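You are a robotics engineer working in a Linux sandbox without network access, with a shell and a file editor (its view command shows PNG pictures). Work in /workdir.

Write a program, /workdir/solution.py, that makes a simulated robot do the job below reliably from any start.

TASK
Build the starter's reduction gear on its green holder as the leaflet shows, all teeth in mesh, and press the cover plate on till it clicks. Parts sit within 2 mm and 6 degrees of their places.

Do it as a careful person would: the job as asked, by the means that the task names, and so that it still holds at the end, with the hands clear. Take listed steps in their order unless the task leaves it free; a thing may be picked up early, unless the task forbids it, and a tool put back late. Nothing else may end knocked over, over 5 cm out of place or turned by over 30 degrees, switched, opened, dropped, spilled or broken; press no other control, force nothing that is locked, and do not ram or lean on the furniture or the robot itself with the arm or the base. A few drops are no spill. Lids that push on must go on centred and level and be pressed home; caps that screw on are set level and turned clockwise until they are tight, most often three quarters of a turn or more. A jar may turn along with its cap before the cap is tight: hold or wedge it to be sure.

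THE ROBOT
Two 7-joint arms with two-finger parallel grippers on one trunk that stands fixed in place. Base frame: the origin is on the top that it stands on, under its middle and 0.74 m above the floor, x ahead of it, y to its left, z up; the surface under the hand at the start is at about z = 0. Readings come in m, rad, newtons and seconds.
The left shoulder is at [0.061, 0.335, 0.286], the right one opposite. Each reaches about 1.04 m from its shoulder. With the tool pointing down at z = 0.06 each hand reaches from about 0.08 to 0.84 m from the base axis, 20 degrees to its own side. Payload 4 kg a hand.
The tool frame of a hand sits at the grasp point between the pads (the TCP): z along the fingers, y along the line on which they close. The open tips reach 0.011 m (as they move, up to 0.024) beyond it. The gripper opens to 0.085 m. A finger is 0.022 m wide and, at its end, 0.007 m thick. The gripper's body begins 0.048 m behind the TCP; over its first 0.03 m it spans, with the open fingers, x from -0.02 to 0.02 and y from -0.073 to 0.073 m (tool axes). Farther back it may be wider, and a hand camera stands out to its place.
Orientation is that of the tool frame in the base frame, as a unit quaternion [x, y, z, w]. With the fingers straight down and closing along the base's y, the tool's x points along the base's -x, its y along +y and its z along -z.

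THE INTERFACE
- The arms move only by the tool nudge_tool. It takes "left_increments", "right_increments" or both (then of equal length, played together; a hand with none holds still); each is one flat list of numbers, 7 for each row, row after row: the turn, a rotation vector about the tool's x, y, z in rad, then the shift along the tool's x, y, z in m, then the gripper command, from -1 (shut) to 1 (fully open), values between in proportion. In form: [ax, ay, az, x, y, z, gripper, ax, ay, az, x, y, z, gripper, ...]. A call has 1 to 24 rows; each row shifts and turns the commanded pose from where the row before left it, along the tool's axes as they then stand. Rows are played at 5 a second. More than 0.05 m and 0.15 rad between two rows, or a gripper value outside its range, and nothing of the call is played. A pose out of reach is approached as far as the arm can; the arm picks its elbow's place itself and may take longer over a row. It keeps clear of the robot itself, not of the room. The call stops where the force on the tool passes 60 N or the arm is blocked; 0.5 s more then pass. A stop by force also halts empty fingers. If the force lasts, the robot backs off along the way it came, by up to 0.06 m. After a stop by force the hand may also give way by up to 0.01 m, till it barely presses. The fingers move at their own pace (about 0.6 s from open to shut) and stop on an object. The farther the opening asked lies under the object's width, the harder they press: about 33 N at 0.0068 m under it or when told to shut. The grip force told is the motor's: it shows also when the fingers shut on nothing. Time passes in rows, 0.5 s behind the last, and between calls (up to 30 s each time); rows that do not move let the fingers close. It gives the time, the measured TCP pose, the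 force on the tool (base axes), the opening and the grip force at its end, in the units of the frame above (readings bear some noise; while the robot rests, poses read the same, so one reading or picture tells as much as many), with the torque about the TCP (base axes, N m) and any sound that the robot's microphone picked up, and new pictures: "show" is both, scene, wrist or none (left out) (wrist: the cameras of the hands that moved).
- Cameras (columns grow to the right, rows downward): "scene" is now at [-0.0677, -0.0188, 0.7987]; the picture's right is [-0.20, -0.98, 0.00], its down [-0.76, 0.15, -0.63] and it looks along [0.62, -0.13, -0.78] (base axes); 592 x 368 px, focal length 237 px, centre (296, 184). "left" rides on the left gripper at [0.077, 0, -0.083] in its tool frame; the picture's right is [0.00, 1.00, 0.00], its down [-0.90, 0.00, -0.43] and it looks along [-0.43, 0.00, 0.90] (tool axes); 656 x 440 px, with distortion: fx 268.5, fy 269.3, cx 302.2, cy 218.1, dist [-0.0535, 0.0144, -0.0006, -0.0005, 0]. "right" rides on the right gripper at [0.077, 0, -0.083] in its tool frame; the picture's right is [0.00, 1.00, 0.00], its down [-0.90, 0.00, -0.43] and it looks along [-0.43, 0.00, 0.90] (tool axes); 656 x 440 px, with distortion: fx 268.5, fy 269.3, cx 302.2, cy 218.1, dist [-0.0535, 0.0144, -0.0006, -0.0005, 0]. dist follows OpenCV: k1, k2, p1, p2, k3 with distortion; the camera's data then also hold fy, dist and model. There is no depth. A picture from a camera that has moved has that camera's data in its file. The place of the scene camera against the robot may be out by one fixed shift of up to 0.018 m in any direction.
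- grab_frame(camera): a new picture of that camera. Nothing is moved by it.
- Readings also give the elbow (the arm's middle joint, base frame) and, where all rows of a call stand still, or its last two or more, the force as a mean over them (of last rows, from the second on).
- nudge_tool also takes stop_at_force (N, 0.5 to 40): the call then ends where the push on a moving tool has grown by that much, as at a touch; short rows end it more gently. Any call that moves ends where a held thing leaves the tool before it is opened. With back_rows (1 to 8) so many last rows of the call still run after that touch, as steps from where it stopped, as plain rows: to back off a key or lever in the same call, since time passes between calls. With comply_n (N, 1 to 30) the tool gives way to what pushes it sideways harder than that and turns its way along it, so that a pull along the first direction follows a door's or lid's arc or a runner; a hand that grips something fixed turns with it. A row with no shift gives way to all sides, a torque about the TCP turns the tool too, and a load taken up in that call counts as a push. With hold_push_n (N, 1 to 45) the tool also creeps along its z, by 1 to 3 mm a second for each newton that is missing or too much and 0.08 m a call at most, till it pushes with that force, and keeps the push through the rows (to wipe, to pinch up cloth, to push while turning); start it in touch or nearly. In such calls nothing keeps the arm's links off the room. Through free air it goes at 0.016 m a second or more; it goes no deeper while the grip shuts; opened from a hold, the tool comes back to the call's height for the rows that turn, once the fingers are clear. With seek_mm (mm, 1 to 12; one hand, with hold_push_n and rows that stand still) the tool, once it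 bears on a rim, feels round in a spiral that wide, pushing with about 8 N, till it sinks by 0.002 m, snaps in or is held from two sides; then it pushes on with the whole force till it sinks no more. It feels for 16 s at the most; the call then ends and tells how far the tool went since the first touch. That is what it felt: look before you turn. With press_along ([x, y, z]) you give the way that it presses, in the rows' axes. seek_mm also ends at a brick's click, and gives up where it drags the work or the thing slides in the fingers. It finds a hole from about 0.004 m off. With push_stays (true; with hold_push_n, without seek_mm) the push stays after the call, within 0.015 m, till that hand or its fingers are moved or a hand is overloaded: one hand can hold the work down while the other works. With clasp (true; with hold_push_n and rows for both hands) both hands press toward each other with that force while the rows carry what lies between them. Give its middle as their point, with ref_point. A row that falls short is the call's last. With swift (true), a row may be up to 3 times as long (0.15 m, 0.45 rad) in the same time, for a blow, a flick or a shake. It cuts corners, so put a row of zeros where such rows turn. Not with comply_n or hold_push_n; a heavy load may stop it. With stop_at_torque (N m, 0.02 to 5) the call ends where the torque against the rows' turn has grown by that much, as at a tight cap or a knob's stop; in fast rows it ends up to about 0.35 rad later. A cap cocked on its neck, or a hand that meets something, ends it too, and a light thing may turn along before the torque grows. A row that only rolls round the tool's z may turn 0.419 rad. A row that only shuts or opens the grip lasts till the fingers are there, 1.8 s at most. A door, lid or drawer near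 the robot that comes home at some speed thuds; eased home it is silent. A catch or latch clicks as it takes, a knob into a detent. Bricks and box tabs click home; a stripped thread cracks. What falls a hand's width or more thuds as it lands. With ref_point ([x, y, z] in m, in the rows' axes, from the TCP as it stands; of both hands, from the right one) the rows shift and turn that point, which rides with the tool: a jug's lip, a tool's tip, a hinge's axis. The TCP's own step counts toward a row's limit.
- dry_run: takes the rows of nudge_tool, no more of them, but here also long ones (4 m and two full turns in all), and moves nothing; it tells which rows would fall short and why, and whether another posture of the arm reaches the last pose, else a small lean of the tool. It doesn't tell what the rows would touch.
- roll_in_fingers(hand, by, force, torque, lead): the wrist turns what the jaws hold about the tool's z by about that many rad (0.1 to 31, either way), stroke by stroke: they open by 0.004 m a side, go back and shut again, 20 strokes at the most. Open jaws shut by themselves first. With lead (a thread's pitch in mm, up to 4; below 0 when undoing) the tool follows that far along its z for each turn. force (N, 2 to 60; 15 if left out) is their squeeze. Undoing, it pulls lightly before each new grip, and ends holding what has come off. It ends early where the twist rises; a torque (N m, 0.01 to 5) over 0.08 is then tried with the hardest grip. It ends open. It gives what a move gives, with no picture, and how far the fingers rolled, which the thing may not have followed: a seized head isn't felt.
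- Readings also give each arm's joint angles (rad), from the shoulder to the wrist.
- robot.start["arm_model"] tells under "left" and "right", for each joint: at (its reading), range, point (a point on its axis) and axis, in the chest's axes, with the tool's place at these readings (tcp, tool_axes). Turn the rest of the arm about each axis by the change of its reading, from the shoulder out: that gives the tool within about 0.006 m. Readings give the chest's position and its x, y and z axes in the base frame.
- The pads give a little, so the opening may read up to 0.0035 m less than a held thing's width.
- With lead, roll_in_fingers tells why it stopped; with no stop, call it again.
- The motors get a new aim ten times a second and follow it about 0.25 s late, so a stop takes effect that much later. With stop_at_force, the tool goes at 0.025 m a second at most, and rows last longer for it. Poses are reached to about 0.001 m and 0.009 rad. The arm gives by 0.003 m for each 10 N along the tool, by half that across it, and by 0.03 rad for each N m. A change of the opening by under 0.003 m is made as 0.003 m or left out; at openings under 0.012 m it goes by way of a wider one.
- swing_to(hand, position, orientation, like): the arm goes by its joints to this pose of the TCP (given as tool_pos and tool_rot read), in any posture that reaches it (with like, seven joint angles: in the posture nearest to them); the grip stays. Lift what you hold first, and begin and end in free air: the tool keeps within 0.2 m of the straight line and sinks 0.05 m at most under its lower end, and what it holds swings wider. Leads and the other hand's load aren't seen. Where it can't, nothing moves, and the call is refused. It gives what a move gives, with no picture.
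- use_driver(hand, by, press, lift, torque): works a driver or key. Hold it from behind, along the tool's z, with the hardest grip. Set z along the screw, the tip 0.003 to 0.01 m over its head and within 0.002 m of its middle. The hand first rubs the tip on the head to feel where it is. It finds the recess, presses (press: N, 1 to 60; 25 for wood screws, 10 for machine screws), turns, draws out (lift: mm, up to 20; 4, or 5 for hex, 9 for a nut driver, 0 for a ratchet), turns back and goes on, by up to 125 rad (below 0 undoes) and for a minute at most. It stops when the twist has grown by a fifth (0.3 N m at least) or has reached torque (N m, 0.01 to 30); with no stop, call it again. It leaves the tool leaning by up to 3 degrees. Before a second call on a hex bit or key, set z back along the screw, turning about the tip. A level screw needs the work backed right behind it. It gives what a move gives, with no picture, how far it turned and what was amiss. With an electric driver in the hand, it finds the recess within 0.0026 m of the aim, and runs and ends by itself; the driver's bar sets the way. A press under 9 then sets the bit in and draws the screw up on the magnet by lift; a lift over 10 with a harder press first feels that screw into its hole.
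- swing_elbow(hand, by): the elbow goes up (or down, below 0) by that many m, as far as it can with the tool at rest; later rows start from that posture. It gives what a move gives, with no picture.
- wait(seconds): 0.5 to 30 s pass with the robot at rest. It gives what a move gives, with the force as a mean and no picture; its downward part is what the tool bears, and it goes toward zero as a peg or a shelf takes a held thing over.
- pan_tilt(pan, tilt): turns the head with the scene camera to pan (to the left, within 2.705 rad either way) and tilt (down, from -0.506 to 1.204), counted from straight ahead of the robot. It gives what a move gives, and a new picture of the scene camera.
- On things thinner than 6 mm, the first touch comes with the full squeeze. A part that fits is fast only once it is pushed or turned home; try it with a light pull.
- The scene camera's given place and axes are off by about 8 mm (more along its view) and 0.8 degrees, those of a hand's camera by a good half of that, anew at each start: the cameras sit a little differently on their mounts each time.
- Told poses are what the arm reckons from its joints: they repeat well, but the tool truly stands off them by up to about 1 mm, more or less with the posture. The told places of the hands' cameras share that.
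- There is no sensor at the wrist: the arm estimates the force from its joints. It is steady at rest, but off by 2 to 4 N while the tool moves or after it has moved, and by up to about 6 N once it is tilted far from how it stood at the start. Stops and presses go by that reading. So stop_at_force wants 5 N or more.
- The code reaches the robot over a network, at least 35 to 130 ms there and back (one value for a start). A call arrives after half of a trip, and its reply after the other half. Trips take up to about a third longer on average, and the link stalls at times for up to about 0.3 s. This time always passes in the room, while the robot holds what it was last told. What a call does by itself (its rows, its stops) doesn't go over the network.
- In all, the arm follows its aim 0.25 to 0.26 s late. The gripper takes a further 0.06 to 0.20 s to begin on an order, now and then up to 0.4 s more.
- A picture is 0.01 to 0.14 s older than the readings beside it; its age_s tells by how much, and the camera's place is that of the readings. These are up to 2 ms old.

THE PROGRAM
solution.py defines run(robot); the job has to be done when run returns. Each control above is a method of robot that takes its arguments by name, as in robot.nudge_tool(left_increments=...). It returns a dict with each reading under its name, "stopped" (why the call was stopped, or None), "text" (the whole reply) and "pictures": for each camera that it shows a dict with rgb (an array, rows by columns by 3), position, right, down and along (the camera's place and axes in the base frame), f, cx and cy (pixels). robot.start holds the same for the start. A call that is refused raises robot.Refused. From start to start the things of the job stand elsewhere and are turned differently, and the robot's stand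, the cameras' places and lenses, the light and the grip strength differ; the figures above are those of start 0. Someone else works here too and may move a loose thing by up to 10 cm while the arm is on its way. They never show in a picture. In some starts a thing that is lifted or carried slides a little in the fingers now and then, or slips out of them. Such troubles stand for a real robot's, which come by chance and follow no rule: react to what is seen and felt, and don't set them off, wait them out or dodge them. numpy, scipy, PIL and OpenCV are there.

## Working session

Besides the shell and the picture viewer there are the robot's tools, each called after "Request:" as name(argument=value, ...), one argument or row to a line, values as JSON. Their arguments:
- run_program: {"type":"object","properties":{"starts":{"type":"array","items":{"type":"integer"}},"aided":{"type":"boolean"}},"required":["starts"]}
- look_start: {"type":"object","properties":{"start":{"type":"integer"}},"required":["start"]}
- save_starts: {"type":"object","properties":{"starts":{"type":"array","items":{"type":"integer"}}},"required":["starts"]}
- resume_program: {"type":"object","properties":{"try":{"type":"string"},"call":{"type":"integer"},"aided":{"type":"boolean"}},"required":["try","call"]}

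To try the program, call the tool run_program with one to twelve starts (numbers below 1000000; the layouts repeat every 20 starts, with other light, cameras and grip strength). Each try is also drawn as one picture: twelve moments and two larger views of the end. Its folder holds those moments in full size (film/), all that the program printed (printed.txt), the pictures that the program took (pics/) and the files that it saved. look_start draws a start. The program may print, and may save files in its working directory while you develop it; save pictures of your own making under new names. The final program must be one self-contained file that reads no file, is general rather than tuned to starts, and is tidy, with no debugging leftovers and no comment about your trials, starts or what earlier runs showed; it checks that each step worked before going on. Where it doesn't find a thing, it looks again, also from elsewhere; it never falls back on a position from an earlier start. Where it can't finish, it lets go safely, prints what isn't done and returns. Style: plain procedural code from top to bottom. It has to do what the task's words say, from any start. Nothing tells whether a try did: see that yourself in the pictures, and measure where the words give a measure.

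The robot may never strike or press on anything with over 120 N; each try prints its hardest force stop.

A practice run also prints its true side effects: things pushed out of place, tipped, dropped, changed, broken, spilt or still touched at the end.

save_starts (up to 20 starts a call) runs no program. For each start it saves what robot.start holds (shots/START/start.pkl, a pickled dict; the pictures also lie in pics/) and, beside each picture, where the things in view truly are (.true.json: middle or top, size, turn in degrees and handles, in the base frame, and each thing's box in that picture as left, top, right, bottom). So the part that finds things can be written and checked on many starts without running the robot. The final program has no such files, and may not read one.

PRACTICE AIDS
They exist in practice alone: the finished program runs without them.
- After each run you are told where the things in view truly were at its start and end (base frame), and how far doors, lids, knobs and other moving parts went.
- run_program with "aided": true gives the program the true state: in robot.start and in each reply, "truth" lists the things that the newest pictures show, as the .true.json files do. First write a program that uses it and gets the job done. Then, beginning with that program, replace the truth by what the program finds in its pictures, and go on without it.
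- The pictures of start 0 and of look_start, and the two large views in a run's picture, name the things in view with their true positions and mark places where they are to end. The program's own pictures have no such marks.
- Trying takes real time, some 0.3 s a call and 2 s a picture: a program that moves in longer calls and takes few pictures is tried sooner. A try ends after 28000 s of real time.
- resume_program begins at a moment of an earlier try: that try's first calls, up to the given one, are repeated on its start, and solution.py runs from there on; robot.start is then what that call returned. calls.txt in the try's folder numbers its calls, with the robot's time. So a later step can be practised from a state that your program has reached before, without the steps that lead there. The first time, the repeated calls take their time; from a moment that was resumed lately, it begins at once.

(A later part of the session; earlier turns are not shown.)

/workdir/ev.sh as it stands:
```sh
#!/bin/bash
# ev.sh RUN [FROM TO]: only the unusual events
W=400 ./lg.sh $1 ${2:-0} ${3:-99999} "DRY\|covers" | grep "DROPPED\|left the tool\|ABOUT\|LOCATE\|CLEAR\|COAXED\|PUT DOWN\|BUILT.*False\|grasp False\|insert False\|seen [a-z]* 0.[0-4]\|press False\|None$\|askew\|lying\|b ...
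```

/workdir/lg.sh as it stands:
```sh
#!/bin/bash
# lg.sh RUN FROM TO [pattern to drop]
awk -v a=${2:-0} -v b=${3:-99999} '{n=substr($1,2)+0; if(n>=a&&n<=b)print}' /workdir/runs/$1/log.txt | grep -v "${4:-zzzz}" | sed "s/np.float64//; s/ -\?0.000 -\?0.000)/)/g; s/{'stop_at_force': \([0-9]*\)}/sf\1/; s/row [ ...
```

View /workdir/pics/s.png

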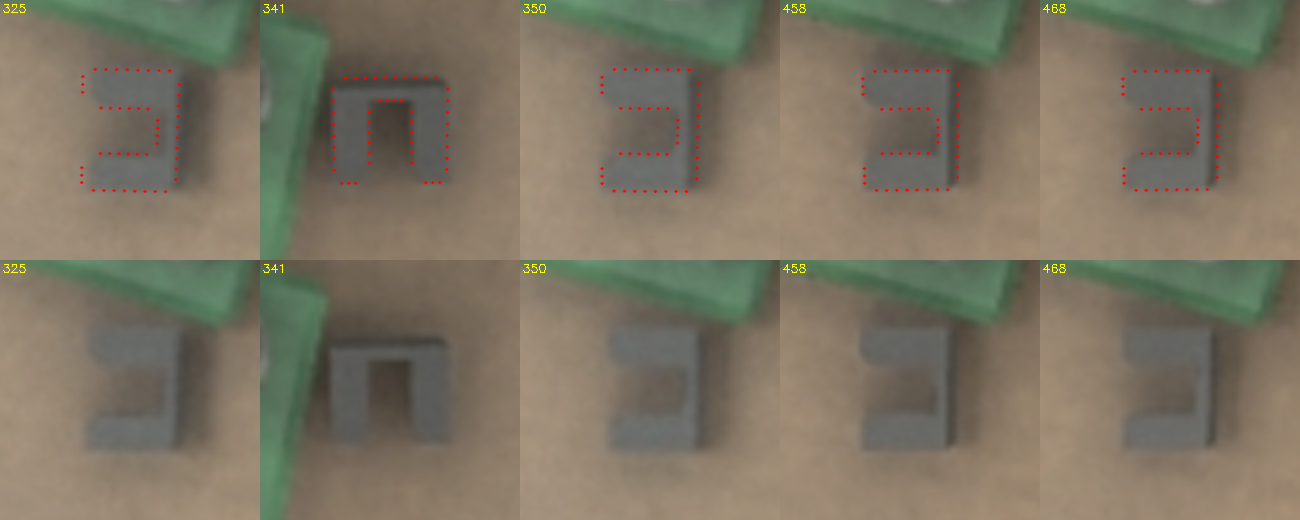

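```bash
cd /workdir && for s in 215 208; do echo "== $s"; W=125 ./ev.sh 045_start$s | grep -v "revisit.*->.*(\|CLEAR False" | head -75; done
```

```text
== 215
[74] DROPPED case seat (329 34 167 | -0.823) w 0.0
[82] LOCATE case 0.07 [261.43 123 100.77] tilt 119 TRUE []
[88] ABOUT (329 34 167 | -0.823) suspects (187,135)0.90 (-38,455)0.30
[94] LOCATE case 0.53 [190.03 131.03 22.86] tilt 178 TRUE [([0.187, 0.138, 0.022], 180)]
[95] choose case-askew (right, (177 132 50 | -3.153 1.060 0.050), 1, (32.0), np.float64(43.8), deep 9.9)
[112] PUT DOWN [165.82 132 43.67]
[118] ABOUT (165 132 43 | ) case(194,112)0.92 suspects (-38,455)0.30
[168] DROPPED carrier seat (356 59 190 | 2.099) w 44.0
[181] LOCATE carrier 0.06 [346.82 69.07 119.59] tilt 172 TRUE []
[186] ABOUT (356 59 190 | 2.099) suspects (264,-201)0.81
[196] LOCATE carrier 0.58 [ 274.55 -205.98 17 ] tilt 72 TRUE [([0.274, -0.206, 0.018], 71)]
[197] choose carrier-askew (left, (260 -178 32 | 2.256 1.079 0.177), 1, (51.6), np.float64(63.6), deep 11.0)
[213] PUT DOWN [202.27 -10.54 60.32]
[219] ABOUT (202 -10 60 | ) carrier(202,-11)0.85 suspects 
[284] revisit damper (316 -145 -0 | 0.305) -> None
[289] ABOUT (316 -145 -0 | 0.305) damper(355,176)0.80 damper(256,499)0.69 damper-lying(319,-197)0.58 suspects 
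[303] DROPPED damper seat (379 22 142 | 2.092) w 8.8
[311] LOCATE damper 0.69 [375.74 39.53 83.84] tilt 176 TRUE [([0.376, 0.04, 0.084], 5), ([0.314, 0.06, 0.085], 0)]
[315] choose damper-askew (right, (367 47 111 | -4.023 0.861 -0.035), 2, (16.2), np.float64(19.7), deep 2.0)
[334] PUT DOWN [168.51 164.91 8.25]
[339] ABOUT (168 164 8 | ) damper(256,499)0.69 damper-lying(319,-197)0.58 damper(413,199)0.79 damper-lying(169,165)0.77 suspe
[350] LOCATE damper 0.18 [321.89 60.89 102.48] tilt 86 TRUE [([0.314, 0.06, 0.085], 0)]
[355] ABOUT (379 22 142 | 2.092) damper(256,499)0.69 damper(413,199)0.79 damper-lying(169,165)0.82 damper-lying(321,-192)0.65
[358] revisit damper (412 199 62 | 0.155) -> None
[363] ABOUT (412 199 62 | 0.155) damper(256,499)0.69 damper-lying(169,165)0.82 damper-lying(321,-192)0.65 suspects (413,184)0
[364] choose damper-lying (left, (183 164 26 | -0.015 0.800 -0.000), 1, 16.2, 28.2, deep 2.0)
[368] choose damper-lying (left, (183 165 26 | -0.009 0.800 0.000), 1, 16.2, 28.2, deep 2.0)
[384] PUT DOWN None
[421] choose damper-lying (right, (328 -203 26 | -4.175 -0.800 0.000), 1, 16.2, 28.2, deep 2.0)
[425] choose damper-lying (right, (315 -191 26 | -4.180), 2, 16.2, 21.2, deep 5.0)
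[441] PUT DOWN None
[442] choose damper-lying (right, (215 234 26 | 0.000 0.800 0.000), 1, 16.2, 28.2, deep 2.0)
[446] choose damper-lying (right, (214 234 26 | 0.000 0.800 0.000), 1, 16.2, 28.2, deep 2.0)
[453] play move r (213 235 135 | -0.003 0.797 -0.001) w 7 SLIP
[461] ABOUT (213 235 135 | -0.003 0.797 -0.001) damper(256,499)0.69 damper(224,234)0.89 suspects (461,495)0.51
[465] choose damper-blank (right, (233 234 28 | 0.002 0.800 0.000), 2, 15.2, 27.2, deep 6.5)
[481] PUT DOWN None
[482] choose damper-lying (right, (180 199 26 | 0.000 0.800 0.000), 1, 16.2, 28.2, deep 2.0)
[485] choose damper-lying (right, (179 199 26 | -0.002 0.800 -0.000), 1, 16.2, 28.2, deep 2.0)
[502] PUT DOWN None
[646] revisit bush (249 548 -0 | 0.000) -> None
[651] ABOUT (249 548 -0 | 0.000) bush-lying(389,306)0.60 suspects (409,289)1.01 (442,289)1.00 (249,551)0.35
[651] choose bush-lying None
[653] revisit bush-lying (389 306 -0 | 1.438) -> None
[659] ABOUT (389 306 -0 | 1.438) bush-lying(440,187)0.52 suspects (404,206)1.04 (406,206)1.04 (404,208)1.04
[660] choose bush-lying (left, (439 201 89 | 4.747 -0.800 -0.000), 1, 11.0, 23.0, deep 2.0)
[662] revisit bush-lying (439 187 62 | 1.605) -> None
[669] ABOUT (439 187 62 | 1.605) bush-lying(441,292)0.50 bush-lying(446,329)0.47 suspects (404,206)1.04 (435,230)1.02 (435,26
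[670] choose bush-lying (left, (441 306 89 | 4.691 -0.800 0.000), 1, 11.0, 23.0, deep 2.0)
[672] revisit bush-lying (441 292 62 | 1.550) -> None
[678] ABOUT (441 292 62 | 1.550) bush-lying(446,329)0.47 suspects (394,212)1.04 (396,212)1.04 (394,215)1.04
[679] choose bush-lying (left, (446 343 26 | 4.704 -0.800 0.000), 1, 11.0, 23.0, deep 2.0)
[681] revisit bush-lying (445 328 -0 | 1.562) -> None
[687] ABOUT (445 328 -0 | 1.562) suspects (391,181)1.05 (391,184)1.05 (393,184)1.05
[696] LOCATE bush 0.29 [395.82 181.12 63.51] tilt 71 TRUE []
[702] LOCATE bush 0.37 [395.59 181 64.58] tilt 77 TRUE []
[708] LOCATE bush 0.32 [396.18 180.25 64.48] tilt 87 TRUE []
[752] STOCK False
[752] sun(416,199)0.56 cover(418,-194)0.85 bush-lying(83,-82)0.65 planet(218,-152)0.99 planet(335,-210)0.98 planet(519,-234)0
[753] choose bush-lying (left, (97 -79 26 | 0.195 0.800 -0.000), 1, 11.0, 23.0, deep 2.0)
[897] DROPPED sun seat (357 60 159 | 3.186) w 3.2
[909] LOCATE sun 0.07 [354.56 131.54 61.92] tilt 114 TRUE [([0.344, 0.138, 0.011], 81)]
[914] ABOUT (357 60 159 | 3.186) sun-lying(344,137)0.56 suspects 
[915] choose sun-lying (right, (332 140 25 | -0.346 -0.800 -0.000), 2, 42.0, 54.0, deep 2.2)
[918] choose sun-lying (right, (336 140 26 | -0.409 -0.600 0.000), 2, 42.0, 54.0, deep 3.2)
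[924] grasp False w 54 None
[927] choose sun-lying (right, (336 140 25 | -0.388 -0.600 -0.000), 2, 42.0, 54.0, deep 3.2)
[933] grasp False w 54 None
[936] choose sun-lying (right, (336 140 26 | -0.408 -0.600 0.000), 2, 42.0, 54.0, deep 3.2)
[945] grasp False w 54 None
[947] revisit sun-lying (343 138 -0 | 4.304) -> None
[953] ABOUT (343 138 -0 | 4.304) sun-lying(345,137)0.52 suspects 
[954] choose sun-lying (right, (337 140 26 | -0.453 -0.600 0.000), 2, 42.0, 54.0, deep 3.2)
[957] choose sun-lying (right, (336 141 26 | -0.411 -0.600 -0.000), 2, 42.0, 54.0, deep 3.2)
[966] grasp False w 54 None
== 208
[51] case(236,158)0.94 carrier-lying(387,4)0.49 ring(182,317)0.91 sun(427,241)0.72 cover(134,-69)0.96 bush(399,-102)0.87 bush
[88] choose carrier-lying None
[90] revisit carrier-lying (386 3 -0 | 1.205) -> None
[97] ABOUT (386 3 -0 | 1.205) carrier-lying(432,11)0.71 carrier-lying(286,57)0.56 suspects 
[98] choose carrier-lying (right, (441 6 37 | -0.448 0.300 0.000), 0, 51.6, 63.6, deep 8.0)
[101] choose carrier-lying (right, (441 6 37 | -0.445 0.300 0.000), 0, 51.6, 63.6, deep 8.0)
[172] DROPPED damper seat (348 -65 143 | -2.492) w 0.0
[180] LOCATE damper 0.13 [291.86 32.14 72.32] tilt 84 TRUE [([0.264, 0.01, 0.085], 0)]
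[185] ABOUT (348 -65 143 | -2.492) damper(329,-350)0.67 damper(211,442)0.58 damper-lying(354,-76)0.57 suspects 
[186] choose damper-lying (right, (353 -76 26 | -1.264), 2, 16.2, 28.2, deep 5.0)
[189] choose damper-lying (right, (353 -75 26 | -1.221), 2, 16.2, 28.2, deep 5.0)
[194] grasp False w 27 None
[197] choose damper-lying (right, (353 -75 26 | -1.211), 2, 16.2, 28.2, deep 5.0)
[213] PUT DOWN None
[214] choose damper-lying (right, (107 124 25 | -0.785 -0.800 -0.000), 1, 16.2, 28.2, deep 2.0)
[217] choose damper-lying (right, (107 124 25 | -0.795 -0.800 -0.000), 1, 16.2, 28.2, deep 2.0)
[233] PUT DOWN None
[331] PUT DOWN None
[345] DROPPED ring seat (293 46 134 | -2.140) w 62.8
[353] LOCATE ring 0.05 [284 68 86.46] tilt 74 TRUE []
[358] ABOUT (293 46 134 | -2.140) ring(252,132)0.82 suspects 
[464] DROPPED bush seat (305 -8 142 | -2.790) w 3.6
[472] LOCATE bush 0.14 [340.99 -42.27 89.16] tilt 57 TRUE [([0.324, 0.017, 0.083], 0), ([0.292, 0.021, 0.083], 0)]
[477] ABOUT (305 -8 142 | -2.790) bush-lying(370,-105)0.51 suspects (406,252)0.99 (448,247)0.99 (448,249)0.99
[478] choose bush-lying (right, (373 -104 27 | -2.973 -0.300 0.000), 2, 11.0, 23.0, deep 4.4)
[481] choose bush-lying (right, (372 -101 27 | -3.006 -0.300 0.000), 2, 11.0, 23.0, deep 4.4)
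[497] PUT DOWN None
[498] choose bush-lying (right, (131 114 26 | 0.000 0.800 0.000), 1, 11.0, 23.0, deep 2.0)
[502] choose bush-lying (right, (131 114 26 | -0.032 0.800 0.000), 1, 11.0, 23.0, deep 2.0)
[519] PUT DOWN None
[664] DROPPED sun seat (305 10 161 | 2.540) w 3.2
[672] LOCATE sun 0.64 [316.21 -0.98 94.92] tilt 82 TRUE [([0.316, -0.001, 0.096], 85)]
[673] choose sun-askew (left, (321 -9 117 | 2.128 -0.023 0.009), 1, (11.7), np.float64(20.6), deep 5.2)
[689] PUT DOWN [ 187.71 -234 18.09]
[694] ABOUT (187 -234 18 | ) sun-lying(190,-257)0.52 suspects 
[700] LOCATE sun 0.30 [302.47 -11.72 93.47] tilt 30 TRUE []
[701] choose sun-askew (left, (313 -13 127 | 3.325 -0.409 -0.116), 1, (11.7), np.float64(21.2), deep 6.0)
[708] grasp False w 21 None
[715] LOCATE sun 0.24 [302.15 -11.52 92 ] tilt 27 TRUE []
[720] ABOUT (305 10 161 | 2.540) sun-lying(190,-257)0.52 suspects 
[721] choose sun-lying (left, (189 -266 27 | 1.509), 2, 11.7, 23.7, deep 5.0)
[724] choose sun-lying (left, (190 -265 26 | 1.566), 2, 11.7, 23.7, deep 5.0)
[740] PUT DOWN None
[744] choose sun-lying (right, (203 -250 26 | -3.927 -0.800 0.000), 0, 11.7, 23.7, deep 2.2)
[751] choose sun-lying (right, (202 -249 25 | -3.929 -0.800 0.000), 0, 11.7, 23.7, deep 2.2)
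[757] grasp False w 23 None
[765] choose sun-lying (right, (202 -249 25 | -3.932 -0.800 -0.000), 0, 11.7, 23.7, deep 2.2)
[771] grasp False w 23 None
[779] choose sun-lying (right, (203 -249 25 | -3.913 -0.800 0.000), 0, 11.7, 23.7, deep 2.2)
[785] grasp False w 23 None
[793] choose sun-lying (right, (202 -249 25 | -3.923 -0.800 0.000), 0, 11.7, 23.7, deep 2.2)
[799] grasp False w 23 None
[811] LOCATE sun 0.62 [ 186.71 -233.84 7.33] tilt 91 TRUE [([0.187, -0.235, 0.008], 96)]
[812] choose sun-askew (left, (194 -243 27 | 2.370 0.019 -0.077), 1, (11.7), np.float64(21.4), deep 5.3)
[828] PUT DOWN [ 187.39 -233.98 15.83]
[835] ABOUT (187 -234 15 | ) sun-lying(191,-253)0.51 suspects 
[836] choose sun-lying (left, (190 -261 27 | 1.447), 2, 11.7, 23.7, deep 5.0)
[843] choose sun-lying (left, (186 -259 27 | 1.481 0.300 -0.000), 2, 11.7, 23.7, deep 4.9)
[859] PUT DOWN None
[863] choose sun-lying (right, (257 -257 26 | -1.571 0.800 0.000), 0, 11.7, 23.7, deep 2.2)
[869] choose sun-lying (right, (257 -257 26 | -1.546 0.800 0.000), 0, 11.7, 23.7, deep 2.2)
[880] play move r (264 -199 139 | -1.409 0.461 0.006) w 3 SLIP
[888] ABOUT (264 -199 139 | -1.409 0.461 0.006) sun-lying(256,-147)0.52 suspects 
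[889] choose sun-lying (right, (256 -137 27 | -1.545), 2, 11.7, 23.7, deep 5.0)
[892] choose sun-lying (right, (255 -138 27 | -1.473), 2, 11.7, 23.7, deep 5.0)
[910] PUT DOWN None
[911] choose sun-lying (right, (101 130 26 | -0.785 -0.800 -0.000), 0, 11.7, 23.7, deep 2.2)
[914] choose sun-lying (right, (101 131 26 | -0.765 -0.800 0.000), 0, 11.7, 23.7, deep 2.2)
```

```bash
cd /workdir && W=170 ./lg.sh 045_start208 744 772 DRY; echo; W=170 ./lg.sh 045_start215 914 1190 DRY | grep -v "sf12" | cut -c1-150 | head -120
```

```text
[744] choose sun-lying (right, (203.1 -250.7 26.0 | -3.927 -0.800 0.000), 0, 11.7, 23.7, deep 2.2)
[750] revisit sun-lying (187.4 -235.0 -0.9 | 5.498) -> (sun-lying, (187.1 -233.9 -1.1 | 5.496), (0.66))
[751] choose sun-lying (right, (202.7 -249.7 25.9 | -3.929 -0.800 0.000), 0, 11.7, 23.7, deep 2.2)
[753] play move r (169.7 -173.6 136.1 | -4.345 -0.115 -0.001) e (-33.0 76.1 16.1 | -0.416 0.685 -0.001) F [-1.5, -0.8, -0.3] w 23.7 {}  
[754] play move r (170.7 -174.4 135.8 | -4.348 -0.131 0.008) e (-32.0 75.3 15.8 | -0.419 0.669 0.008) F [-1.4, 0.5, 0.2] w 23.7 {}  
[755] play move r (172.6 -175.2 136.7 | -4.340 -0.142 0.012) e (-30.1 74.5 16.7 | -0.410 0.658 0.012) F [0.1, -0.4, 0.0] w 23.7 {}  
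[757] grasp False w 23.7 None
[764] revisit sun-lying (187.1 -233.9 -1.1 | 5.496) -> (sun-lying, (186.9 -233.6 -1.1 | 5.493), (0.75))
[765] choose sun-lying (right, (202.5 -249.4 25.8 | -3.932 -0.800 -0.000), 0, 11.7, 23.7, deep 2.2)
[767] play move r (171.8 -174.0 136.4 | -4.354 -0.132 0.006) e (-30.7 75.4 16.4 | -0.422 0.668 0.006) F [-0.7, 0.7, -1.6] w 23.7 {}  
[768] play move r (173.7 -174.5 136.1 | -4.344 -0.143 0.011) e (-28.8 74.9 16.1 | -0.412 0.657 0.011) F [-1.1, 0.6, -1.3] w 23.7 {}  
[769] play move r (173.6 -175.1 136.8 | -4.336 -0.148 0.006) e (-28.9 74.3 16.8 | -0.405 0.652 0.006) F [0.5, 1.5, -1.3] w 23.7 {}  
[771] grasp False w 23.7 None

[914] ABOUT (357.6 60.0 159.7 | 3.186 -0.004 -0.004) sun-lying(344,137)0.56  suspects 
[915] choose sun-lying (right, (332.4 140.8 25.0 | -0.346 -0.800 -0.000), 2, 42.0, 54.0, deep 2.2)
[917] revisit sun-lying (343.5 137.2 -0.5 | 4.366) -> (sun-lying, (343.3 138.0 -0.5 | 4.303), (0.6))
[918] choose sun-lying (right, (336.3 140.7 26.0 | -0.409 -0.600 0.000), 2, 42.0, 54.0, deep 3.2)
[921] refine 1 (-0.0 0.4 -0.3 | 0.081) 0.48
[921] refine 2 (0.0 0.0 -0.0 | -0.001) 0.51
[922] play move r (338.1 140.9 30.9 | -0.406 -0.606 -0.004) e (1.8 0.2 4.9 | 0.004 -0.006 -0.004) F [-1.3, -1.0, 0.5] w 54.4 sf9  TOUCH
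[924] grasp False w 54.4 None
[926] revisit sun-lying (343.3 138.1 -0.6 | 4.302) -> (sun-lying, (343.5 137.8 -0.6 | 4.324), (0.56))
[927] choose sun-lying (right, (336.4 140.3 25.9 | -0.388 -0.600 -0.000), 2, 42.0, 54.0, deep 3.2)
[931] play move r (337.2 140.5 31.0 | -0.387 -0.601 -0.002) e (0.8 0.2 5.1 | 0.001 -0.001 -0.002) F [0.3, -1.4, 2.5] w 54.4 sf9  TOUCH
[933] grasp False w 54.4 None
[935] revisit sun-lying (343.5 137.8 -0.6 | 4.324) -> (sun-lying, (343.2 138.3 -0.6 | 4.304), (0.64))
[936] choose sun-lying (right, (336.2 140.9 26.0 | -0.408 -0.600 0.000), 2, 42.0, 54.0, deep 3.2)
[940] play move r (337.7 141.2 30.9 | -0.404 -0.606 -0.002) e (1.5 0.3 4.9 | 0.004 -0.006 -0.002) F [2.9, -0.9, 8.1] w 54.7 sf9  
[941] play move r (337.9 141.5 30.6 | -0.400 -0.609 -0.009) e (1.7 0.6 4.6 | 0.008 -0.009 -0.009) F [3.3, -2.3, 16.6] w 55.3 sf9  
[942] play move r (338.3 140.5 30.6 | -0.414 -0.599 0.001) e (2.1 -0.4 4.6 | -0.005 0.001 0.001) F [4.8, -3.5, 22.4] w 55.6 sf9  
[944] play move r (333.9 137.8 120.4 | -0.419 -0.584 0.015) e (-4.4 -2.7 -14.6 | -0.005 0.015 0.013) F [0.3, -0.3, -1.2] w 54.4 {}  
[945] grasp False w 54.4 None
[947] revisit sun-lying (343.2 138.3 -0.6 | 4.304) -> None
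[953] ABOUT (343.2 138.3 -0.6 | 4.304) sun-lying(345,137)0.52  suspects 
[954] choose sun-lying (right, (337.6 140.2 26.0 | -0.453 -0.600 0.000), 2, 42.0, 54.0, deep 3.2)
[956] revisit sun-lying (344.5 137.3 -0.5 | 4.259) -> (sun-lying, (343.2 138.5 -0.6 | 4.302), (0.62))
[957] choose sun-lying (right, (336.1 141.1 26.0 | -0.411 -0.600 -0.000), 2, 42.0, 54.0, deep 3.2)
[960] refine 1 (0.8 0.2 -0.3 | 0.028) 0.52
[960] refine 2 (0.0 0.1 -0.0 | -0.002) 0.55
[961] play move r (338.2 141.4 30.8 | -0.411 -0.606 -0.002) e (2.0 0.2 4.8 | 0.002 -0.006 -0.002) F [-0.1, -1.2, 7.8] w 54.7 sf9  
[962] play move r (338.3 141.2 30.5 | -0.410 -0.604 -0.005) e (2.1 -0.0 4.5 | 0.003 -0.004 -0.005) F [2.9, -2.1, 15.8] w 55.3 sf9  
[963] play move r (338.3 140.7 30.4 | -0.411 -0.603 -0.007) e (2.1 -0.5 4.4 | 0.001 -0.003 -0.007) F [4.5, -3.9, 22.5] w 55.6 sf9  
[965] play move r (333.7 138.9 121.3 | -0.417 -0.587 0.008) e (-4.6 -1.8 -13.7 | -0.006 0.016 0.016) F [0.6, 0.1, -1.8] w 54.4 {}  
[966] grasp False w 54.4 None
[968] revisit sun-lying (343.2 138.6 -0.6 | 4.300) -> (sun-lying, (343.0 138.1 -0.7 | 4.303), (0.63))
[969] choose sun-lying (right, (336.0 140.7 25.9 | -0.409 -0.600 0.000), 2, 42.0, 54.0, deep 3.2)
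[973] play move r (337.9 140.6 30.8 | -0.406 -0.606 -0.004) e (1.9 -0.1 4.9 | 0.004 -0.006 -0.004) F [0.5, 0.0, 7.9] w 54.7 sf9  
[974] play move r (337.9 140.4 30.8 | -0.402 -0.607 -0.009) e (1.9 -0.3 4.9 | 0.007 -0.007 -0.009) F [-0.8, 0.0, 1.1] w 54.4 sf9  TOUCH
[976] grasp False w 54.4 None
[978] revisit sun-lying (343.0 138.1 -0.7 | 4.303) -> (sun-lying, (343.0 138.3 -0.8 | 4.298), (0.66))
[979] choose sun-lying (right, (336.0 140.9 25.8 | -0.415 -0.600 0.000), 2, 42.0, 54.0, deep 3.2)
[983] play move r (338.3 141.0 31.1 | -0.416 -0.604 0.001) e (2.3 0.1 5.3 | -0.001 -0.004 0.001) F [0.5, -2.0, 0.8] w 54.4 sf9  TOUCH
[985] grasp False w 54.4 None
[987] revisit sun-lying (343.0 138.3 -0.8 | 4.298) -> (sun-lying, (343.2 138.1 -0.8 | 4.316), (0.58))
[988] choose sun-lying (right, (336.1 140.6 25.7 | -0.396 -0.600 0.000), 2, 42.0, 54.0, deep 3.2)
[992] play move r (337.8 140.9 30.8 | -0.394 -0.602 -0.006) e (1.7 0.3 5.1 | 0.002 -0.002 -0.006) F [-0.6, -2.2, 8.5] w 54.7 sf9  
[993] play move r (337.8 140.9 30.7 | -0.394 -0.606 -0.008) e (1.7 0.3 5.0 | 0.002 -0.006 -0.008) F [1.1, -1.8, 16.1] w 55.3 sf9  
[994] play move r (337.6 140.4 31.1 | -0.395 -0.605 0.001) e (1.5 -0.2 5.4 | 0.002 -0.005 0.001) F [-1.0, -0.8, 1.1] w 54.4 sf9  TOUCH
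[996] grasp False w 54.4 None
[1002] LOCATE sun 0.54 [343.23 137.27  11.18] tilt 86 TRUE [([0.344, 0.138, 0.011], 81)]
[1003] choose sun-askew (right, (338.9 135.2 30.6 | -1.974 -0.286 0.176), 1, (11.7), np.float64(19.4), deep 5.6)
[1007] play move r (338.8 135.4 30.7 | -1.972 -0.285 0.179) e (-0.1 0.2 0.1 | 0.002 0.001 0.003) F [2.2, 0.8, 0.9] w 19.6 sf9  
[1010] grasp True w 12.1 (-12.1 -2.0 -29.3 | 1.957 0.052 0.330)
[1014] play move r (202.3 -1.6 40.9 | -1.571 -0.896 0.000) e (0.4 -0.2 0.2 | 0.000 0.004 -0.000) F [-0.1, 0.3, 2.0] w 12.1 sf9  
[1015] play move r (202.3 -1.6 36.1 | -1.571 -0.905 0.000) e (0.4 -0.2 2.4 | 0.000 -0.005 -0.000) F [-0.4, -0.5, 6.8] w 12.1 sf6  
[1017] play move r (202.8 31.9 59.9 | -1.571 -0.905 0.000) e (0.5 -0.1 -2.6 | 0.000) F [-1.3, -0.8, -0.7] w 24.5 {}  
[1020] PUT DOWN [202.3   -9.15  16.79]
[1027] ABOUT (202.3 -9.2 16.8 | ) sun-lying(208,-29)0.56  suspects 
[1031] choose sun-lying (left, (206.2 -51.5 26.4 | 1.486 -0.800 0.000), 0, 11.7, 23.7, deep 2.2)
[1033] play move l (253.9 72.9 138.1 | 1.588 -0.004 0.001) e (3.4 0.5 -1.1 | 0.004 -0.004 0.001) F [0.5, 1.3, -0.2] w 85.2 {}  
[1034] revisit sun-lying (208.1 -29.4 -0.5 | 4.628) -> (sun-lying, (203.4 -28.1 -0.7 | 4.663), (0.57))
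[1035] choose sun-lying (left, (202.3 -50.3 26.2 | 1.522 -0.800 0.000), 0, 11.7, 23.7, deep 2.2)
[1038] refine 1 (0.2 -0.5 -0.3 | -0.029) 0.55
[1038] refine 2 (0.2 0.2 -0.4 | -0.024) 0.53
[1039] play move l (202.5 -50.1 25.9 | 1.498 -0.797 0.001) e (0.5 0.0 0.0 | 0.000 0.003 0.001) F [0.6, 0.7, 0.4] w 24.0 sf9  
[1042] grasp True w 11.6 (-3.9 -0.0 -34.8 | 3.142 -0.797 0.000)
[1046] play move l (359.8 80.6 119.4 | 1.408 0.876 -0.004) e (-0.6 -0.4 0.6 | -0.004 -0.002 -0.004) F [0.2, 2.0, -0.4] w 11.6 sf6  
[1046] insert True (-0.6 -0.4 6.1 | -0.004 -0.002 -0.004)
[1050] play move l (357.4 60.5 150.9 | 1.412 0.004 -0.002) e (0.4 0.5 0.4 | 0.003 0.004 -0.002) F [0.5, 0.6, 0.7] w 0.0 sf8  
[1051] play move l (357.4 59.7 139.1 | 1.412 -0.006 0.000) e (0.4 -0.3 4.6 | 0.003 -0.006 0.000) F [0.0, 1.4, 2.2] w 0.0 sf7  TOUCH
[1053] press True                                                                                                                        
[1055] gear [-0.07  0.04  0.    0.  ] pin -0.337
[1055] seen sun 0.71
[1055] BUILT sun True real 3364
[1062] choose cover (left, (418.3 -194.1 27.8 | 2.793), 0, 32.0, 44.0, deep 7.5)
[1064] revisit cover (418.3 -194.1 -1.2 | 0.000) -> (cover, (418.0 -194.3 -2.6 | 0.000), (0.74))
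[1065] choose cover (left, (418.0 -194.3 26.4 | 2.793), 0, 32.0, 44.0, deep 7.5)
[1068] refine 1 (-0.1 0.6 0.1 | 0.000) 0.78
[1068] refine 2 (-0.0 0.3 0.2 | 0.000) 0.7
[1069] play move l (418.0 -193.7 26.6 | 2.792 -0.000 -0.002) e (0.0 0.3 -0.0 | -0.001 -0.000 -0.002) F [0.4, 1.5, 0.2] w 44.4 sf9  
[1072] grasp True w 32.0 (-0.1 0.0 -29.2 | -2.793)
[1075] DROPPED cover seat (357.0 60.9 153.3 | 2.808 0.005 0.005) w 24.0
[1083] gear [-0.16  0.06  0.    0.  ] pin -0.337
[1083] LOCATE cover 0.10 [383.44   7.94  87.06] tilt 81 TRUE [([0.374, -0.022, 0.007], 180)]
[1083] CLEAR False
[1088] ABOUT (357.0 60.9 153.3 | 2.808 0.005 0.005) cover(374,-25)0.49  suspects 
[1089] choose cover (left, (374.5 -24.9 28.6 | 1.745), 0, 32.0, 44.0, deep 7.5)
[1091] revisit cover (374.5 -24.9 -0.4 | 0.000) -> None
[1096] ABOUT (374.5 -24.9 -0.4 | 0.000) cover(374,-23)0.60  suspects 
[1097] choose cover (left, (374.0 -22.6 28.4 | 1.745), 0, 32.0, 44.0, deep 7.5)
[1099] revisit cover (374.0 -22.6 -0.6 | 0.000) -> None
[1104] ABOUT (374.0 -22.6 -0.6 | 0.000)   suspects (374,-25)0.68
[1110] LOCATE cover 0.85 [373.89 -22.13   5.97] tilt 180 TRUE [([0.374, -0.022, 0.007], 180)]
[1114] choose cover-askew (right, (374.2 -23.9 16.5 | -1.382 1.023 0.006), 1, (84.0), 85.0, deep 7.4)
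[1120] play move r (373.6 -24.4 16.7 | -1.379 1.025 0.009) e (-0.6 -0.5 0.2 | 0.003 0.002 0.003) F [1.9, -0.1, 2.4] w 85.2 sf9  
[1123] grasp True w 83.6 (13.7 -0.0 -11.2 | 1.472 -0.155 -1.016)
[1129] play move r (155.8 199.6 45.4 | 0.003 -0.900 -0.006) e (0.3 -0.1 -0.1 | 0.003 -0.000 -0.006) F [1.5, 1.0, -0.2] w 83.1 sf9  
[1130] play move r (155.6 199.7 38.4 | -0.000 -0.900 -0.004) e (0.1 -0.0 -0.1 | -0.000 -0.000 -0.004) F [1.5, 1.1, -0.7] w 83.1 sf6  
[1134] PUT DOWN [164.22 199.7   39.13]
[1139] ABOUT (164.2 199.7 39.1 | ) cover(148,200)0.79  suspects 
[1140] choose cover (right, (148.1 200.1 27.9 | 0.000), 0, 32.0, 44.0, deep 7.5)
[1142] revisit cover (148.1 200.1 -1.2 | 0.000) -> (cover, (148.6 200.0 -2.3 | 0.000), (0.73))
[1143] choose cover (right, (148.6 200.0 26.7 | 0.000), 0, 32.0, 44.0, deep 7.5)
[1146] refine 1 (0.2 0.3 -0.4 | 0.000) 0.8
[1146] refine 2 (0.1 0.2 -0.3 | 0.000) 0.75
[1147] play move r (149.0 199.8 26.8 | 0.000 0.000 -0.002) e (0.4 -0.3 0.4 | 0.000 0.000 -0.002) F [0.8, 0.4, 1.0] w 44.4 sf9  
[1150] play move r (148.2 200.4 154.9 | -0.000 -0.002 0.004) e (-0.4 0.3 0.3 | -0.000 -0.002 0.004) F [0.3, 0.4, -1.5] w 23.6 {}  the held thing left 
[1150] grasp True w 23.6 (-0.4 0.0 -29.6 | 0.000)
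[1156] ABOUT (148.2 200.4 154.9 | -0.000 -0.002 0.004) cover(147,200)0.80  suspects 
[1157] choose cover (right, (146.6 200.4 27.9 | 0.000), 0, 32.0, 44.0, deep 7.5)
[1159] revisit cover (146.6 200.4 -1.2 | 0.000) -> (cover, (146.9 200.3 -2.3 | 0.000), (0.71))
[1160] choose cover (right, (146.9 200.3 26.7 | 0.000), 0, 32.0, 44.0, deep 7.5)
[1163] refine 1 (0.2 -0.1 -0.1 | 0.000) 0.81
[1163] refine 2 (0.1 -0.1 -0.1 | 0.000) 0.74
[1164] play move r (146.3 199.6 26.7 | 0.002 -0.002 -0.006) e (-0.7 -0.7 0.0 | 0.002 -0.002 -0.006) F [2.5, 1.5, 0.8] w 43.5 sf9  
[1167] grasp True w 31.6 (0.4 0.0 -29.4 | 0.000 0.002 0.000)
[1174] play move r (356.8 60.2 125.9 | -0.338 0.004 -0.001) e (0.6 0.0 0.1 | -0.001 0.006 -0.001) F [4.0, 1.0, 0.3] w 31.6 sf6  
[1174] insert True (0.6 0.0 5.1 | -0.001 0.006 -0.001)
[1178] play move r (356.2 60.1 140.8 | -0.338 0.004 -0.001) e (-0.5 0.1 -0.1 | -0.000 0.004 -0.001) F [2.4, 1.3, 0.6] w 18.0 sf8  
[1179] play move r (356.5 59.8 130.6 | -0.338 0.004 -0.001) e (-0.2 -0.2 5.7 | -0.000 0.004 -0.001) F [1.4, 1.0, 2.2] w 18.0 sf7  TOUCH
[1180] play bear_down r (357.1 60.5 130.4 | -0.338 -0.002 0.002) e (0.6 0.7 -0.2 | -0.000 -0.006 0.003) F [-0.4, -1.2, 14.5] w 18.0 {hold_push_n: 15} 
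[1181] play bear_down r (357.0 61.0 129.4 | -0.338 -0.002 0.002) e (-0.1 0.5 -1.0 | 0.000) F [-2.3, -4.5, 25.7] w 18.9 {hold_push_n: 25}  snap
[1183] play move r (356.5 60.3 136.8 | -0.339 0.000 0.002) e (-0.5 -0.7 -12.6 | -0.002 0.002 -0.000) F [0.8, 1.2, -1.0] w 18.0 {}  
```

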